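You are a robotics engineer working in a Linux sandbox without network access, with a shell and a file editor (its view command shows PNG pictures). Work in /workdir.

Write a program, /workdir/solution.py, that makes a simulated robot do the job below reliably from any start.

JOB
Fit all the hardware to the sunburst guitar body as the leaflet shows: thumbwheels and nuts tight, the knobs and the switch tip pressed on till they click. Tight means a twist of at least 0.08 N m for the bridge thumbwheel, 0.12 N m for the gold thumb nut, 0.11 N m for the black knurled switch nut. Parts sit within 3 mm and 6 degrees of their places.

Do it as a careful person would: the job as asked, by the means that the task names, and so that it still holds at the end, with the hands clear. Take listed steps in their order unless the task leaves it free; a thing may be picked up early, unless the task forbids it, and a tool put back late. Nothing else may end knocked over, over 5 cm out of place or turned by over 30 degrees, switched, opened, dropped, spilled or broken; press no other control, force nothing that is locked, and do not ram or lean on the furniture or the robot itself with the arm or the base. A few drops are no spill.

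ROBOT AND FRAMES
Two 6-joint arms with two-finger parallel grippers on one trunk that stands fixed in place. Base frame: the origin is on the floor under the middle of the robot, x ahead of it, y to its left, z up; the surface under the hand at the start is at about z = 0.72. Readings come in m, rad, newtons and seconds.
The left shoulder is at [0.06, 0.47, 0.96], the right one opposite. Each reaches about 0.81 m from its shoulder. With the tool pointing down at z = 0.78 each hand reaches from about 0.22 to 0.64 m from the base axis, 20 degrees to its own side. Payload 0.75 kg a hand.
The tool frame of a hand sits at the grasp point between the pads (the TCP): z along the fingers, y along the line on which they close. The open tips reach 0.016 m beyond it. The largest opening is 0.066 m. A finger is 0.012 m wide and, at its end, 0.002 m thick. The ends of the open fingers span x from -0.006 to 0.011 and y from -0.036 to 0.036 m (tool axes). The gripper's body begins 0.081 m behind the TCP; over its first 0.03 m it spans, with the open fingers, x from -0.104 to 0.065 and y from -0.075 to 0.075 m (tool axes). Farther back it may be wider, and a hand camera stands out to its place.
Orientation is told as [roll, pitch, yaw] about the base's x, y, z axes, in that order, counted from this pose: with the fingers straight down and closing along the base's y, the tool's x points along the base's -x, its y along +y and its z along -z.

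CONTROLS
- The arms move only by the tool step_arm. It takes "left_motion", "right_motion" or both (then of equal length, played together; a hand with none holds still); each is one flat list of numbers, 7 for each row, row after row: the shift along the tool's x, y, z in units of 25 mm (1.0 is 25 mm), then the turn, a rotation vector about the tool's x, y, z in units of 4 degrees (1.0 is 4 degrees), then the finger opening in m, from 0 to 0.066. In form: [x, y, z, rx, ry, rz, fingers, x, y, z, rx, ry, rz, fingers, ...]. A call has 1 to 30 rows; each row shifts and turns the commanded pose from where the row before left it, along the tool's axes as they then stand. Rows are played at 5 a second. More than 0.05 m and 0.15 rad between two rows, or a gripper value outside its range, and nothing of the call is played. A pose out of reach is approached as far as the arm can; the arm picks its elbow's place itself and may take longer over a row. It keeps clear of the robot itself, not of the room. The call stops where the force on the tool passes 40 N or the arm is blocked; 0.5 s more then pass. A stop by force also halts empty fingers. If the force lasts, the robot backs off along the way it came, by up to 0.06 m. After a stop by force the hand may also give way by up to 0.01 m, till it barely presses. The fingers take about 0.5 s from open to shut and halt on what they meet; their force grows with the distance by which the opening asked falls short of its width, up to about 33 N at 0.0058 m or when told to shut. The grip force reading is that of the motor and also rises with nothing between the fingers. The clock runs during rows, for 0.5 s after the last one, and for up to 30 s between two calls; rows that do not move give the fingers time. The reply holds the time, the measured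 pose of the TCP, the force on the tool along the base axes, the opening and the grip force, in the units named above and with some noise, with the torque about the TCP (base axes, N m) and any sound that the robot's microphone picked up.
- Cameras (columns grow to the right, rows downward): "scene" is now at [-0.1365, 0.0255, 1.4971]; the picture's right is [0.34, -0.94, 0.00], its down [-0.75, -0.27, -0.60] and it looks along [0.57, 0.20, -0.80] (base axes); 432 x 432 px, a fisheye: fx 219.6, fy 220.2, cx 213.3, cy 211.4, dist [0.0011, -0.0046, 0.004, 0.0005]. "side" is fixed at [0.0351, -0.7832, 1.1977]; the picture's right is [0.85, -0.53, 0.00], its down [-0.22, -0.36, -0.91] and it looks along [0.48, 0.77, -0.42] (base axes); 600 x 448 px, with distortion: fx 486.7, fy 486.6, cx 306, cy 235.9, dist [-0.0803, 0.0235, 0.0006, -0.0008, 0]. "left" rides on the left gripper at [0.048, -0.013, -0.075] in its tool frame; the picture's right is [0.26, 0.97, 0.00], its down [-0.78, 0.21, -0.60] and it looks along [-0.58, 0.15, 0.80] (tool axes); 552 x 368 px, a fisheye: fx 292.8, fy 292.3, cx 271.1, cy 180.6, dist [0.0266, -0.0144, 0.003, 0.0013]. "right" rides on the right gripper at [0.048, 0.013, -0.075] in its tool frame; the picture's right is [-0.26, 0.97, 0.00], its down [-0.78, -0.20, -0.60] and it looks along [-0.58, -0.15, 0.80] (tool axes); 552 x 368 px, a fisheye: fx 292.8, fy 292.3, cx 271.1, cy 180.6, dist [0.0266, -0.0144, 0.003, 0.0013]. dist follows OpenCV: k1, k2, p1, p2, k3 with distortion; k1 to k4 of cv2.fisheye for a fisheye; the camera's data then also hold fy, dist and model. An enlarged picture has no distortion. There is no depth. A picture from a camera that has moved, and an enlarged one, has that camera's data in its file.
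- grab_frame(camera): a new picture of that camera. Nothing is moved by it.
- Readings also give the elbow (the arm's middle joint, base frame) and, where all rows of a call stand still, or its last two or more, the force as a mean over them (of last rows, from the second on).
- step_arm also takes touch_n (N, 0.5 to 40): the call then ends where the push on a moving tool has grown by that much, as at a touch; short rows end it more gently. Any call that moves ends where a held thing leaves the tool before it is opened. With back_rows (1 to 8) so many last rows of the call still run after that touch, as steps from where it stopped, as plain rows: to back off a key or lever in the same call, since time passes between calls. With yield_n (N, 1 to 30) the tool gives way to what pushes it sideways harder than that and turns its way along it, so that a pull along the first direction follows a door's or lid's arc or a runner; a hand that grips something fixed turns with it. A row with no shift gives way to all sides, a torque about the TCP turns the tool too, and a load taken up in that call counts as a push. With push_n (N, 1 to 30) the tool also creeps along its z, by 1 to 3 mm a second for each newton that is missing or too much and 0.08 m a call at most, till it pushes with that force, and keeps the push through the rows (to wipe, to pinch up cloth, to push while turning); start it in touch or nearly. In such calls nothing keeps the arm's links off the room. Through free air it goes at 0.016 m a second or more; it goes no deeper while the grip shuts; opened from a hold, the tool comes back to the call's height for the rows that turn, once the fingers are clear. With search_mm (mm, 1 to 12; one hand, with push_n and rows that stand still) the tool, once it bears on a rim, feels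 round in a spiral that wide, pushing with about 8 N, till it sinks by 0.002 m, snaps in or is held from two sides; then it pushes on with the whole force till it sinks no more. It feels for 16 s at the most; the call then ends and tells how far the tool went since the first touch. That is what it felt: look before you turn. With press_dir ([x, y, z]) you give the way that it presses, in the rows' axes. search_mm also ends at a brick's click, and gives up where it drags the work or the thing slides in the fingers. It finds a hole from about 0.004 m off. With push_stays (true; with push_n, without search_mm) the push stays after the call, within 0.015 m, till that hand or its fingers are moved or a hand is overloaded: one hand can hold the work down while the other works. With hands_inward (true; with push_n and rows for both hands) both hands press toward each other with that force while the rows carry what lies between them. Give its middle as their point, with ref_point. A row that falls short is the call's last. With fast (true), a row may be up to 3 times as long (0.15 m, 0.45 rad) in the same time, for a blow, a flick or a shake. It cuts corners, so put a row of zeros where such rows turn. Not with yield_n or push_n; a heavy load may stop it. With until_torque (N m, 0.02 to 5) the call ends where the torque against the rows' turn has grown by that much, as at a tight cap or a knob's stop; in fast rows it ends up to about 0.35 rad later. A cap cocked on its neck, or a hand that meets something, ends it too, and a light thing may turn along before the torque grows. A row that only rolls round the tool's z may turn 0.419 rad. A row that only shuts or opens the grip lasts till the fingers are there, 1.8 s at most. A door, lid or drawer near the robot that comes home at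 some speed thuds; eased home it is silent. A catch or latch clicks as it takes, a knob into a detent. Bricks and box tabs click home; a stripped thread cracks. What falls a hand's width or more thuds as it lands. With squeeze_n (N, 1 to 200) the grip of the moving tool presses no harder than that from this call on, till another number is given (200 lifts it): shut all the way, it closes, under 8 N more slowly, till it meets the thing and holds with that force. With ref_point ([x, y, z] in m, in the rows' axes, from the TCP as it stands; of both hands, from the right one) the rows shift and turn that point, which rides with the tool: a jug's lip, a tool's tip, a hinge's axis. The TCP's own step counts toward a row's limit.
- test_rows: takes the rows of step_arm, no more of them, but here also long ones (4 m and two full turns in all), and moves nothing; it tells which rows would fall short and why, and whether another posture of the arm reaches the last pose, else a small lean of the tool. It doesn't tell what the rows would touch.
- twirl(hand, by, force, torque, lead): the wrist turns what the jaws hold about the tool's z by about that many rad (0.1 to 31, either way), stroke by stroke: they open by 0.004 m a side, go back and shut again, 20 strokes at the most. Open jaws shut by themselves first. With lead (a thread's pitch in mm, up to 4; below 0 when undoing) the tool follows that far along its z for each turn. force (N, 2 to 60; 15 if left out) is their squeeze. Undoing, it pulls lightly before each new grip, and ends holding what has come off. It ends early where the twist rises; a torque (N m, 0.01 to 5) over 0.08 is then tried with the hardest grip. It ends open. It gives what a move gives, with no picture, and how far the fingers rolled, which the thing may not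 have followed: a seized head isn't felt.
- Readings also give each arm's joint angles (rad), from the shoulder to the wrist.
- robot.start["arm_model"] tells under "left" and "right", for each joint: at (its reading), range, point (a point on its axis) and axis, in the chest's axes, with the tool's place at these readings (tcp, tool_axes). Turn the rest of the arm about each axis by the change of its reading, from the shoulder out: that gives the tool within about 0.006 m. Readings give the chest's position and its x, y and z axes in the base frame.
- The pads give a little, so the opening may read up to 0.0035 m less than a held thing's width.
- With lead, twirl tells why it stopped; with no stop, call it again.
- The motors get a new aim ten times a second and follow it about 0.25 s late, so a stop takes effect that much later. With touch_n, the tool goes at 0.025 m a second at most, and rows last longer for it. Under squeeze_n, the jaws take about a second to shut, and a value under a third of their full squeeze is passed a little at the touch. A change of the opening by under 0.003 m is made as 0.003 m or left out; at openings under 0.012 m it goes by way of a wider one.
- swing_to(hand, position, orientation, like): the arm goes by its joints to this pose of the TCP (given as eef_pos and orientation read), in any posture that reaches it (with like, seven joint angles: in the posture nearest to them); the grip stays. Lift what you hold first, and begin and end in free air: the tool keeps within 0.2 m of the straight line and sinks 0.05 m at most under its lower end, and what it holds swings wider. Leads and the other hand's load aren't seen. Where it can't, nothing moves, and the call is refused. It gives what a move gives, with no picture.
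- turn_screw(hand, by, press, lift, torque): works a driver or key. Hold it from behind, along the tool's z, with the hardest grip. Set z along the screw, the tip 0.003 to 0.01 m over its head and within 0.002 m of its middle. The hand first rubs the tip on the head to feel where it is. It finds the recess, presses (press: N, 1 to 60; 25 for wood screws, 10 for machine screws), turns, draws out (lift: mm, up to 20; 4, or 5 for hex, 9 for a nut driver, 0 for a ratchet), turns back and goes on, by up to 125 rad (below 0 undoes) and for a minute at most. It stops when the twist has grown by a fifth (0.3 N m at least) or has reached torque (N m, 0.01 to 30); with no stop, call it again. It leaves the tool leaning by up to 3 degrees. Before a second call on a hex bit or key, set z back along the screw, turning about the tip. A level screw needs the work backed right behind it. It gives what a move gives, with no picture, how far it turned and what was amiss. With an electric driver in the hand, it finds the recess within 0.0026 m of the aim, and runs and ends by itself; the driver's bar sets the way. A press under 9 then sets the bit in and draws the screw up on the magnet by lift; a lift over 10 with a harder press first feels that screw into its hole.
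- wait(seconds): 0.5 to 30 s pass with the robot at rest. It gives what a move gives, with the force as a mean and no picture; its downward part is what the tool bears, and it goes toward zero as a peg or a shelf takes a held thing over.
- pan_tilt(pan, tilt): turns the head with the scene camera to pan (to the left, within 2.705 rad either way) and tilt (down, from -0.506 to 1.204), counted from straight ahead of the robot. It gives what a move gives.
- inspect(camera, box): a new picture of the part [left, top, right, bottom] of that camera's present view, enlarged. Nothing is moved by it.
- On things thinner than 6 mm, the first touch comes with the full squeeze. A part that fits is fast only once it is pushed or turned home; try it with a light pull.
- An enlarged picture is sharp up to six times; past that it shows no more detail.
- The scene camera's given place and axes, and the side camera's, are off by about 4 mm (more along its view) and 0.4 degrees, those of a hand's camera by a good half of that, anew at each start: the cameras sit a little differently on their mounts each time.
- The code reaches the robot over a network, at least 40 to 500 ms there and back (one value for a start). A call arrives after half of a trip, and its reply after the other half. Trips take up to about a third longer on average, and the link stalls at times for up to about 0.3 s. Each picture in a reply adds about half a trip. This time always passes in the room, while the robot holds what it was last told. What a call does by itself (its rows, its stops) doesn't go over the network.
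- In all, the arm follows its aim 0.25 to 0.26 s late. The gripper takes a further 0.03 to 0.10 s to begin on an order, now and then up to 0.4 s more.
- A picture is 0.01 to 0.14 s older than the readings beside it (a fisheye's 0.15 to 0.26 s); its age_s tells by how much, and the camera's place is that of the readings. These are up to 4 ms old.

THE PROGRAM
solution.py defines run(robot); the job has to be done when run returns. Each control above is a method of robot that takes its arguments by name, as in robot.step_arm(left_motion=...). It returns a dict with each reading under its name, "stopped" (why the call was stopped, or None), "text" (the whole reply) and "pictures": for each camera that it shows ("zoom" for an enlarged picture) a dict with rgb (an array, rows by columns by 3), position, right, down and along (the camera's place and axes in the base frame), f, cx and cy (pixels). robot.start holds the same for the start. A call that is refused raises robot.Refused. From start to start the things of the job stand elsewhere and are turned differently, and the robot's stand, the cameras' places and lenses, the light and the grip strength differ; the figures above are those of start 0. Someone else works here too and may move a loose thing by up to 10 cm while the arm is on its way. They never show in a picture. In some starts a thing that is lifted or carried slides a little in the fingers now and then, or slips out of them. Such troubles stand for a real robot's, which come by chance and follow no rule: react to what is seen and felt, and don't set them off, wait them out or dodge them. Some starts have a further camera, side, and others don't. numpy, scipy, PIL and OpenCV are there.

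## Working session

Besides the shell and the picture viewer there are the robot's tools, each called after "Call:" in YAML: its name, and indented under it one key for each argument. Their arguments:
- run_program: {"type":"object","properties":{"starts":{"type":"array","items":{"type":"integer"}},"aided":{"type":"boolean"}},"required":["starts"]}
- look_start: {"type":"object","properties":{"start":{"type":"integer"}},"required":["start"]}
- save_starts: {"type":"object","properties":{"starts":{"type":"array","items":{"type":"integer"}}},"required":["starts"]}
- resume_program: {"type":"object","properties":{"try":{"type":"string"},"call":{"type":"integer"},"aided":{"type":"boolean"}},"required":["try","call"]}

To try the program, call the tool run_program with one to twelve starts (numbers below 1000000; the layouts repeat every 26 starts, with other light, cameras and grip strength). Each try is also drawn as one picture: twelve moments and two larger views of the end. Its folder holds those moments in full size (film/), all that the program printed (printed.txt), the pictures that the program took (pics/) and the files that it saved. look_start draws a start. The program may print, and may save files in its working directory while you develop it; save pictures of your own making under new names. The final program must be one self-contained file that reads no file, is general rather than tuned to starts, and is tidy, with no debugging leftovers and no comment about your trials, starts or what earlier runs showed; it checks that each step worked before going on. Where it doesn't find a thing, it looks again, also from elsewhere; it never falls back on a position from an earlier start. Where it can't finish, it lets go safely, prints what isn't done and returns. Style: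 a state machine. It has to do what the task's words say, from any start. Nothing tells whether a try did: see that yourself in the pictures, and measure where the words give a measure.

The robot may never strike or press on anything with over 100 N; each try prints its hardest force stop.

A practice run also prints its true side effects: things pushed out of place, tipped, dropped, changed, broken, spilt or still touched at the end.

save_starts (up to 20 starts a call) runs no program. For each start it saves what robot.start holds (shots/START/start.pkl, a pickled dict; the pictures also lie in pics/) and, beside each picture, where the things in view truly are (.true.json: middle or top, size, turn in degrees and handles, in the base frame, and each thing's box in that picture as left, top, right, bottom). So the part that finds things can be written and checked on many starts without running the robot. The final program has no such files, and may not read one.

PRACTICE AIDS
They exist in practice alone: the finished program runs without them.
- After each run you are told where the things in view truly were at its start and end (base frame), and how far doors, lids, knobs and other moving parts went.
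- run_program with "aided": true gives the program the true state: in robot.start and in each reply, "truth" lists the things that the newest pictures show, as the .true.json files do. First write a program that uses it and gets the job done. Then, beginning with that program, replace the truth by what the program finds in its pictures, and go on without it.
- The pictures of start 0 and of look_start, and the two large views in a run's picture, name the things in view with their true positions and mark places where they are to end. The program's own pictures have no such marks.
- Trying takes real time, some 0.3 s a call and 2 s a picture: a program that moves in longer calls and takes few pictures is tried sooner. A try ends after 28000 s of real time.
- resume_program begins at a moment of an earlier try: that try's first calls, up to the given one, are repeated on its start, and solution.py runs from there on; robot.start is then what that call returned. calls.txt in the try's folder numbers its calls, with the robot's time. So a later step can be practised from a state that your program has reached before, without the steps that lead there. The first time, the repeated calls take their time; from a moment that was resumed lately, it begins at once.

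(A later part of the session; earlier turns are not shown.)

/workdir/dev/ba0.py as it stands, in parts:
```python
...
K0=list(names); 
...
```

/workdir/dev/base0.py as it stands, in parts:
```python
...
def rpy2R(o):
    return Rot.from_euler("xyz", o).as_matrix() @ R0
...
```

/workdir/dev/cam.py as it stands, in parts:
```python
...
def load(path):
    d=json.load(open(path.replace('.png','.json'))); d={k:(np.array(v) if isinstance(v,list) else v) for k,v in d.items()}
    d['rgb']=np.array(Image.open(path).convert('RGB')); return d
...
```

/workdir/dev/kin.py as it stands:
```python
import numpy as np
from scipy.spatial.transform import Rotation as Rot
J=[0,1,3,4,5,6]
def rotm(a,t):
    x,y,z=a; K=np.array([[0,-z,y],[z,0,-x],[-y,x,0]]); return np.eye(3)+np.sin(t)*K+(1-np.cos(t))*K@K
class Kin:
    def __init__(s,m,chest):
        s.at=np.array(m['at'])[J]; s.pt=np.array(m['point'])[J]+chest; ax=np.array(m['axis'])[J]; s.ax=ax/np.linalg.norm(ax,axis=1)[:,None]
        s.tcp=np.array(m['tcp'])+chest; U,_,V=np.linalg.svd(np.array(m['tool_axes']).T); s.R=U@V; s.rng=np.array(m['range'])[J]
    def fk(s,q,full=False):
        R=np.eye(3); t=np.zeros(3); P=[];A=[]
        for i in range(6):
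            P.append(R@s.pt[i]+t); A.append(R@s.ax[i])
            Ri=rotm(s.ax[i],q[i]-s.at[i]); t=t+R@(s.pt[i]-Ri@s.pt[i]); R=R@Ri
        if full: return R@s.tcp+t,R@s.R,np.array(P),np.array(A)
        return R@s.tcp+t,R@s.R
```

```bash
cd /workdir/dev; cat > lag.py <<'EOF'
import pickle,sys
from kin import *
from base0 import rpy2R
np.set_printoptions(precision=1,suppress=True,linewidth=200,sign=' ',floatmode='fixed')
def jerr(k,l,h):
    r=l['r']; q=np.array(r[h+'_joint angles'])[J]; p,R,P,A=k.fk(q,True); Jm=np.vstack([np.cross(A,p-P).T,A.T])
    e=np.r_[l['cmd'][0]-r[h+'_eef_pos'],Rot.from_matrix(l['cmd'][1]@rpy2R(r[h+'_orientation']).T).as_rotvec()]
    return q,np.linalg.solve(Jm,e),e
d=pickle.load(open('../runs/010_start0/data.pkl','rb')); k=Kin(d['start']['arm_model']['left'],np.array([0,0,.96])); q0=None
for l in d['log']:
    q,dq,e=jerr(k,l,'left'); q0=q if q0 is None else q0
    print(l['tag'],'%.1f'%l['r']['clock'],'dq',np.round((q-q0)*1000).astype(int),'lag',np.round(dq*1000).astype(int),'err',-e[:3]*1000,np.array(l['r']['left_contact_force'])); q0=q
for s in (0,1,2,10):
  d=pickle.load(open(f'../runs/008_start{s}/data.pkl','rb'))
  for h in ('left','right'):
    k=Kin(d['start']['arm_model'][h],np.array([0,0,.96])); X=[jerr(k,l,h) for l in d['log'] if l['hand']==h]
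    q=np.array([x[0] for x in X]); L=np.array([x[1] for x in X])[1:]*1000; D=np.diff(q,axis=0)
    print(s,h,' | '.join('%5.1f(%.1f) %5.1f(%.1f)'%(np.median(L[D[:,j]>0,j]),np.std(L[D[:,j]>0,j]),np.median(L[D[:,j]<0,j]),np.std(L[D[:,j]<0,j])) for j in range(6)))
EOF
python3 lag.py
```

```text
start 5.1 dq [ 0  0  0  0  0  0] lag [  0  13 -21  -8   0  -4] err [-4.6  2.0  0.6] [-6.4  5.3  0.3]
down 6.2 dq [   0   60   49    0 -124   -2] lag [ 1 10  3 -8 -2 -5] err [ 0.4 -1.8  5.8] [ 2.0 -1.7  2.3]
wait 8.9 dq [ 2  0  2  0 -2  0] lag [ 0  8  2 -6 -3 -6] err [ 0.1 -1.6  5.1] [ 0.5  0.3  1.8]
wait 14.6 dq [ 0  1  2  0 -2  0] lag [ 1  7  0 -7 -2 -3] err [-0.3 -1.0  3.5] [ 0.0  0.1  1.6]
rad 15.5 dq [ 0  6  0  0  2  0] lag [  0   8 -13  -6   4  -4] err [-2.6  0.4  0.6] [-6.9  6.6  0.3]
rad 16.4 dq [  0  12 -19   0   9   0] lag [ 0  4 -6 -6 -1 -4] err [-2.0  0.1  0.4] [-6.8  6.5 -0.9]
rad 17.3 dq [  0   5 -11   0   3   0] lag [ 0  5 -8 -6  2 -5] err [-1.9 -0.1  0.3] [-7.4  6.4  0.0]
rad 18.2 dq [  0  12 -23   0  11   0] lag [ 0  0  0 -6 -4 -4] err [-1.2 -0.6  0.2] [-7.2  5.8 -0.1]
rad 19.1 dq [  0   6 -10   0   5   0] lag [-1  3 -6 -6  0 -5] err [-2.0 -0.2 -0.0] [-7.2  6.3  0.1]
rad 20.0 dq [  0   5 -11   0   5   0] lag [ 0  5 -9 -6  1 -4] err [-2.2  0.4  0.1] [-6.7  5.8  0.1]
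rad 20.9 dq [ 0  0  0  0  0  0] lag [ 0 -2  4 -6 -3 -4] err [-0.4 -1.0  0.1] [ 0.2 -0.6  0.9]
rad 21.8 dq [ 0  0  4  0 -5  0] lag [  0 -10  15  -6  -6  -5] err [ 0.8 -2.3 -1.0] [ 3.8 -2.6  0.6]
rad 22.7 dq [ 0  0 14  0 -5  0] lag [  0 -17  16  -6  -8  -5] err [ 0.1 -1.8 -4.6] [ 6.4 -4.5  0.5]
rad 23.6 dq [ 0  0 17  0 -9  0] lag [  1 -24  13  -7  -5  -3] err [-0.8 -0.7 -9.2] [ 8.0 -6.3 -0.3]
rad 24.5 dq [ 0 -5 18  0 -7  0] lag [  0 -25   8  -6  -3  -4] err [ -1.7  -0.2 -11.0] [ 8.0 -7.1 -1.1]
rad 25.4 dq [ 0 -7 12  0 -7  0] lag [  0 -27   9  -6  -3  -4] err [ -1.5  -0.3 -11.3] [ 8.3 -7.1 -3.2]
rad 26.4 dq [ 0 -7 10  0 -4  0] lag [  0 -27  13  -6  -6  -4] err [ -1.1  -0.5 -10.3] [ 8.7 -7.4 -1.3]
rad 27.3 dq [ 0 -9 16  0 -7  0] lag [  0 -25   7  -6  -3  -4] err [ -1.8  -0.3 -10.7] [ 8.6 -6.4 -1.9]
rad 28.2 dq [ 0 -7 14 -2 -6  0] lag [  0 -26  10  -6  -4  -4] err [ -1.5  -0.4 -10.7] [ 8.0 -6.6 -1.4]
rad 29.1 dq [ 0  0  0  0  1  0] lag [  0 -18  -5  -6   1  -4] err [ -3.4   1.0 -10.5] [-2.1  1.6 -3.0]
rad 30.0 dq [ 0  0 -7  0  2  0] lag [  0 -11 -10  -5   3  -4] err [-3.6  1.3 -8.3] [-3.3  2.2 -2.2]
rad 30.9 dq [  0   0 -10   0   7   0] lag [  0  -3 -14  -6   6  -4] err [-3.6  1.1 -5.5] [-4.5  2.9 -1.6]
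tan 31.8 dq [ 0  0 -4  0  2 -2] lag [ -4  -3 -12  -6   4  -6] err [-4.5 -0.6 -4.8] [-5.0  3.1 -1.1]
tan 32.6 dq [-5  0 -3  0  1 -3] lag [-3 -3 -7 -6  1 -7] err [-3.4 -0.6 -3.6] [-5.4  4.3 -1.4]
tan 33.5 dq [-4  0 -2  0  2 -4] lag [-3 -3 -4 -6 -2 -7] err [-3.2 -0.9 -2.9] [-6.0  4.7 -0.9]
tan 34.4 dq [-5  0  0  0  0 -5] lag [-3 -3 -6 -6  0 -7] err [-3.1 -0.8 -2.9] [-2.4  1.8 -1.2]
tan 35.4 dq [-1  0  0  0  0 -4] lag [-4 -3 -4 -6 -1 -6] err [-3.4 -1.4 -2.9] [-2.3  1.0 -0.1]
tan 36.2 dq [-6  0 -2  0  0 -3] lag [-3 -3 -4 -6 -1 -5] err [-3.2 -1.2 -2.7] [-4.4  2.4 -1.0]
tan 37.1 dq [ 0  0  0  0  0 -2] lag [ 1 -3 -4 -6 -1 -1] err [-1.8  0.6 -2.7] [-1.8  1.6 -0.7]
tan 38.0 dq [ 4  0  0  0  0  2] lag [ 1 -3 -3 -5 -2  0] err [-1.5  0.8 -2.6] [-4.3  2.4 -0.3]
tan 39.0 dq [ 5  0  0  0  0  5] lag [ 1 -4 -2 -5 -3 -1] err [-1.5  0.6 -2.6] [-1.5  0.6 -0.5]
tan 39.8 dq [ 2  0  0  0  0  4] lag [ 2 -3 -3 -4 -1  0] err [-1.0  0.8 -2.4] [-3.3  2.4 -1.0]
tan 40.8 dq [ 3  0 -2  0  0  3] lag [ 2 -4 -1 -4 -1  0] err [-0.8  0.7 -2.4] [-2.5  1.7  0.2]
tan 41.7 dq [ 5  0  0  0  0  4] lag [ 1 -4 -2 -4 -1 -1] err [-1.1  0.4 -2.4] [-1.6  1.2 -0.1]
tan 42.5 dq [ 4  0  0  0  0  3] lag [ 1 -4 -1 -4 -2 -1] err [-1.2  0.3 -2.2] [-1.8  2.0  0.2]
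tan 43.4 dq [ 5  0  0  0  0  5] lag [ 0 -4  0 -5 -2  1] err [-1.3 -0.2 -2.1] [-2.0  1.8  1.0]
tan 44.4 dq [ 4  0  0  0  0  4] lag [ 0 -4  0 -4 -2 -1] err [-1.1  0.1 -2.2] [-4.4  4.9  0.5]
tan 45.2 dq [ 0  0  0  0  0  0] lag [-3 -5  1 -4 -3 -5] err [-2.2 -1.5 -2.1] [-3.3  2.0 -0.1]
tan 46.2 dq [-4  0 -1  0  0  0] lag [-5 -4  0 -6 -2 -7] err [-2.9 -2.1 -2.1] [-4.4  2.9 -1.0]
tan 47.1 dq [-3  0  0  0  0 -4] lag [-5 -4  1 -5 -3 -7] err [-2.7 -2.2 -2.1] [ 0.5 -0.4  0.3]
z 48.0 dq [ 0  0  0  0  2 -1] lag [-4 -6 -3 -6  3 -6] err [-2.7 -1.9 -4.0] [-1.9  1.9 -1.5]
z 48.9 dq [ 0  0  0  0  3  0] lag [-4 -9 -4 -6  3 -6] err [-3.3 -1.6 -5.8] [-1.0  0.6 -0.1]
z 49.8 dq [ 0  0  0  0  6  0] lag [ -3 -12  -6  -7   3  -5] err [-3.9 -0.7 -7.8] [-1.4 -0.4 -1.1]
z 50.7 dq [ 0  0 -2  0  5  0] lag [ -4 -15  -7  -6   1  -6] err [-4.6 -0.3 -9.5] [-3.1  2.5 -2.5]
z 51.6 dq [ 0  0 -7  0  9  0] lag [ -4 -16  -4  -6  -1  -6] err [-4.2 -0.5 -9.2] [-2.7  2.7 -2.6]
z 52.5 dq [ 0  0  0  0  5  0] lag [ -3 -18  -6  -7   0  -6] err [ -4.7  -0.1 -10.8] [-2.1  1.9 -3.6]
z 53.5 dq [ 0  0 -2  0 -2  0] lag [ -4 -15  -3  -6  -4  -7] err [-4.6 -0.3 -8.6] [-0.1  0.0 -0.6]
z 54.4 dq [ 0  0  0  0 -3  0] lag [ -4 -14   2  -6  -7  -6] err [-3.7 -1.1 -6.4] [-0.7  0.7 -0.5]
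z 55.3 dq [ 0 -2  0  0 -7  0] lag [ -4 -10   3  -5  -4  -7] err [-2.7 -1.7 -4.4] [ 1.8 -1.5  0.7]
z 56.2 dq [ 0  0  2  0 -7  0] lag [-4 -8  4 -4 -3 -7] err [-1.9 -2.2 -2.7] [ 4.2 -3.2  0.3]
z 57.1 dq [ 0  0  0  0 -2  0] lag [-4 -4  4 -6 -2 -6] err [-1.6 -2.5 -0.8] [ 0.8 -1.1  0.7]
z 58.0 dq [ 0  0  0  0 -5  0] lag [-4 -2  8 -5 -3 -6] err [-0.6 -3.2  1.1] [ 2.0 -1.9  1.2]
z 58.9 dq [ 0  0  2  0 -6  0] lag [-4  0 10 -4 -4 -7] err [-0.1 -3.6  2.7] [ 2.2 -2.2  0.9]
z 59.8 dq [ 0  2  3  0 -7  0] lag [-3  3  6 -6 -2 -5] err [-0.2 -3.4  3.6] [ 1.4 -2.3  1.8]
z 60.7 dq [ 0  0  2  0 -3  0] lag [-3  5  9 -6 -4 -5] err [ 0.2 -3.8  5.1] [ 1.3 -1.0  2.2]
z 61.7 dq [-2  0  0  0  0 -2] lag [-3  2  5 -6  2 -5] err [ 0.3 -3.4  2.8] [ 1.3 -1.7  1.5]
z 62.5 dq [ 0  0  0  0  3  0] lag [-3 -1  4 -4  3 -6] err [-0.2 -3.0  0.6] [-0.1  0.4  1.3]
z 63.4 dq [ 0  0  0  0  7  0] lag [-3 -2  0 -6  1 -3] err [-1.5 -1.9 -1.3] [-2.0  2.4  0.0]
yaw 64.3 dq [ 0  0  0  0  4  0] lag [-3 -3  1 -4 -2  0] err [-2.0 -1.6 -1.2] [-3.1  2.9 -0.1]
yaw 65.2 dq [ 0  0  0  0  3  2] lag [-3 -5  4 -6 -7  4] err [-2.2 -1.5 -1.5] [-3.5  2.4 -0.5]
yaw 66.2 dq [ 0  0  0  0  0  0] lag [-3 -5  4 -6 -7  9] err [-2.2 -1.5 -1.4] [-3.5  3.4 -0.3]
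yaw 67.1 dq [-2  0  0  5 -3  8] lag [ -1  -4   3 -10  -2   6] err [-1.5 -1.9 -1.4] [ 2.3 -3.1  0.9]
yaw 68.0 dq [ 0  0  0  0  2  0] lag [ -1  -4   2 -11  -3   1] err [-1.9 -1.6 -1.4] [-4.0  2.7 -0.3]
yaw 68.9 dq [ 0  0 -2  0  0  0] lag [ -1  -4   2 -11  -4  -4] err [-1.8 -1.6 -1.4] [-4.0  2.3  0.6]
yaw 69.8 dq [ 0  2  0 -3  0 -3] lag [-1 -4  3 -7 -5 -7] err [-1.4 -1.0 -1.2] [-1.9  2.0 -0.6]
yaw 70.7 dq [ 0  0  0  0  1 -5] lag [-1 -4  2 -7 -5 -5] err [-1.5 -0.9 -1.2] [-5.5  3.1 -0.6]
yaw 71.6 dq [ 0  0  0  0  4 -7] lag [ -1  -5   5  -7 -10  -4] err [-1.9 -0.6 -1.1] [-4.9  3.7 -0.7]
yaw 72.5 dq [  0   0  -2   5  -2 -11] lag [  0  -6   6 -11 -10   2] err [-1.9 -1.2 -1.1] [-0.7  0.4  0.2]
0 left  -0.8(1.6)   0.8(1.6) |   0.6(3.3) -14.3(9.4) |   8.0(4.3)  -4.5(6.7) | -10.3(3.7)  -7.1(4.8) |  -2.2(4.5)  -3.0(4.2) |   5.2(4.2)  -1.4(2.1)
0 right   2.4(1.1)   0.8(1.7) |   1.4(2.6) -20.9(7.7) |   3.1(4.9)  -3.0(5.7) |  -6.2(3.1)  -7.3(6.6) |  -3.4(4.7)   0.7(3.5) |   6.7(4.9)  -1.0(3.7)
1 left   3.0(2.8)   1.9(2.1) |   3.6(2.0) -13.3(8.0) |   8.8(3.2)  -3.7(2.0) |  -8.6(5.2)  -9.8(5.9) |   0.5(2.4)  -7.7(4.3) |   8.3(5.8)   0.6(2.7)
1 right   0.1(1.4)  -2.3(1.4) |   9.1(2.5) -16.3(8.4) |   5.7(3.4)  -9.6(2.8) |  -4.2(3.3)  -3.9(5.2) |   3.7(4.5)  -2.7(3.0) |   7.9(2.5)  -3.4(2.3)
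2 left   0.4(1.3)  -0.2(2.7) |   9.9(3.0) -16.0(5.6) |   5.4(5.5) -10.7(4.9) |  -4.5(6.7)  -6.6(6.2) |   6.9(4.5)   1.5(3.9) |   3.3(3.8)   0.9(5.4)
2 right   1.8(2.6)   1.3(3.1) |   3.8(1.2)  -6.9(6.7) |   1.8(7.9)  -8.2(1.9) |  -2.7(6.7)  -4.8(5.0) |   5.2(3.3)   1.9(3.6) |   2.4(5.2)   1.1(2.3)
10 left  -0.9(2.1)  -4.2(1.8) |   5.2(3.3) -14.8(5.0) |   7.6(7.0)  -6.2(3.8) |   2.3(7.9)  -1.8(3.4) |  -1.0(2.6)  -1.6(4.4) |   1.6(4.0)  -1.1(5.7)
10 right   2.3(4.9)   1.5(1.6) |   6.8(2.5) -13.7(7.4) |   4.3(2.2)  -5.2(4.9) |  -5.4(7.5) -13.7(3.3) |   2.0(5.9)  -2.7(4.9) |  11.8(5.1)   1.8(5.8)
```

```bash
mkdir -p /workdir/src; cd /workdir/dev; python3 - <<'EOF'
from ba0 import *
allp,models,th=pickle.load(open('/tmp/allp2.pkl','rb'))
d=dict(zip(K0,th)); s=1.0094
off=th[len(K0):]; P=(O+ON*off[:,None]); oy=(d['b0']+d['b1'])/2
P=(P-[0,oy])*s*1000
print(', '.join('(%.1f, %.1f)'%tuple(p) for p in P))
for k in 'abcd': print(k,(d[k+'0']-oy)*s*1e3,(d[k+'1']-oy)*s*1e3,d[k+'w']*s*1e3)
print('jack',d['jx']*s*1e3,(d['jy']-oy)*s*1e3)
bx=(d['bx0']+d['bx1'])/2; by=(d['by0']+d['by1'])/2
print('board centre',bx,by,(d['bx1']-d['bx0'])*s,(d['by1']-d['by0'])*s,'mat',[(d[k]-c)*s for k,c in (('mx0',bx),('mx1',bx),('my0',by),('my1',by))],'guitar',(d['cx']-bx)*s,(oy-by)*s,d['top']*s)
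EOF
```

```text
(-59.5, 221.6), (-76.7, 217.2), (-93.6, 211.5), (-109.6, 203.4), (-124.6, 193.4), (-137.7, 181.0), (-148.6, 166.6), (-156.8, 150.5), (-162.2, 133.3), (-164.1, 115.5), (-163.4, 97.2), (-159.5, 79.1), (-153.6, 61.6), (-146.2, 44.4), (-137.7, 27.9), (-129.0, 12.1), (-116.6, -2.1), (-109.5, -19.3), (-105.4, -37.5), (-110.6, -55.6), (-114.8, -73.6), (-119.5, -91.7), (-128.9, -107.6), (-134.3, -125.6), (-134.0, -144.4), (-129.8, -162.9), (-117.7, -177.2), (-103.3, -190.1), (-81.8, -186.1), (-69.9, -168.9), (-62.3, -151.1), (-55.7, -136.0), (-43.8, -129.1), (-28.3, -140.7), (-9.4, -146.3), (9.0, -145.8), (26.8, -143.5), (45.0, -143.4), (60.1, -149.9), (70.3, -166.5), (75.4, -184.4), (79.3, -201.9), (84.3, -219.4), (90.6, -234.7), (110.3, -244.6), (126.9, -229.8), (134.9, -211.4), (138.9, -192.8), (140.2, -174.1), (139.4, -155.4), (136.4, -137.1), (131.3, -119.3), (124.9, -102.0), (118.5, -84.9), (112.7, -67.3), (110.1, -49.2), (112.1, -31.9), (117.6, -15.4), (125.0, 0.7), (133.5, 16.8), (142.0, 33.3), (150.1, 50.2), (156.9, 67.8), (162.0, 86.1), (164.9, 105.0), (165.4, 124.1), (163.0, 142.8), (156.0, 161.2), (140.3, 168.9), (124.8, 165.1), (106.0, 161.0), (85.9, 163.6), (69.4, 173.9), (55.4, 186.2), (42.2, 198.8), (27.8, 210.5), (11.6, 219.1), (-5.8, 223.2), (-23.8, 224.9), (-41.8, 223.9)
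a 27.057077088016136 65.08531332847734 35.24241951510238
b -7.623410842839772 7.623410842839772 32.72558663723322
c -65.06021063616215 -26.998874924341415 35.13356308695803
d -136.2141728875758 -76.52188301175264 24.980586643022384
jack -88.00807754100693 185.80520063874178
board centre 0.08821347269493417 0.2756449396456847 0.34916341359831493 0.8996014193025902 mat [np.float64(-0.1648500961283046), np.float64(0.1650378845136222), np.float64(-0.2350732731960367), np.float64(0.2348492231679253)] guitar 0.0001340714811421056 0.0060475447173951626 0.04474107576135914
```

```bash
cd /workdir; ls; ls dev runs shots | head -80; cat dev/base0.py dev/kin.py
```

```text
dev
pics
runs
shots
solution.py
src
start0
dev:
ba0.py
base0.py
cam.py
kfit.py
kin.py
lag.py
mont.py
v0.py

runs:
002_start1
003_start0
004_start0
005_start0
007_start0
008_start0
008_start1
008_start10
008_start2
009_start0
010_start0

shots:
0
1
10
11
12
13
2
3
4
5
6
7
8
9
import numpy as np, time, pickle
from scipy.spatial.transform import Rotation as Rot
R0 = np.diag([-1.0, 1.0, -1.0])
def rpy2R(o):
    return Rot.from_euler("xyz", o).as_matrix() @ R0
def R2rpy(R):
    return Rot.from_matrix(R @ R0).as_euler("xyz")
class Arm:
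    def __init__(s, robot, hand):
        s.robot, s.hand = robot, hand
        s.r = robot.start
        s.p = np.array(s.r[hand + "_eef_pos"]); s.R = rpy2R(s.r[hand + "_orientation"]); s.gap = 0.066
    def meas(s):
        return np.array(s.r[s.hand + "_eef_pos"]), rpy2R(s.r[s.hand + "_orientation"])
    def go(s, p, R=None, gap=None, step=0.03, hold=0, **kw):
        p = np.array(p, float); R = s.R if R is None else R
        gap = s.gap if gap is None else gap
        rv = Rot.from_matrix(s.R.T @ R).as_rotvec()
        n = int(max(1, np.ceil(np.linalg.norm(p - s.p) / step), np.ceil(np.linalg.norm(rv) / 0.12)))
        rows = []; Rc = s.R.copy()
        for i in range(n):
            rows += list(Rc.T @ (p - s.p) / n / 0.025) + list(rv / n / np.radians(4)) + [gap]
            Rc = Rc @ Rot.from_rotvec(rv / n).as_matrix()
        rows += ([0] * 6 + [gap]) * hold
        t = time.time()
        s.r = s.robot.step_arm(**{s.hand + "_motion": [float(x) for x in rows]}, **kw)
        s.p, s.R, s.gap = p, R, gap
        mp, mR = s.meas()
        print(s.hand, "go", np.round(p, 4), "err", np.round((mp - p) * 1000, 1), np.round(np.degrees(Rot.from_matrix(mR @ R.T).as_rotvec()), 2), "F", s.r[s.hand + "_contact_force"], "stop", s.r["stopped"], list(s.r["pictures"]), "%.2f" % (time.time() - t))
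        return s.r
import numpy as np
from scipy.spatial.transform import Rotation as Rot
J=[0,1,3,4,5,6]
def rotm(a,t):
    x,y,z=a; K=np.array([[0,-z,y],[z,0,-x],[-y,x,0]]); return np.eye(3)+np.sin(t)*K+(1-np.cos(t))*K@K
class Kin:
    def __init__(s,m,chest):
        s.at=np.array(m['at'])[J]; s.pt=np.array(m['point'])[J]+chest; ax=np.array(m['axis'])[J]; s.ax=ax/np.linalg.norm(ax,axis=1)[:,None]
        s.tcp=np.array(m['tcp'])+chest; U,_,V=np.linalg.svd(np.array(m['tool_axes']).T); s.R=U@V; s.rng=np.array(m['range'])[J]
    def fk(s,q,full=False):
        R=np.eye(3); t=np.zeros(3); P=[];A=[]
        for i in range(6):
            P.append(R@s.pt[i]+t); A.append(R@s.ax[i])
            Ri=rotm(s.ax[i],q[i]-s.at[i]); t=t+R@(s.pt[i]-Ri@s.pt[i]); R=R@Ri
        if full: return R@s.tcp+t,R@s.R,np.array(P),np.array(A)
        return R@s.tcp+t,R@s.R
```

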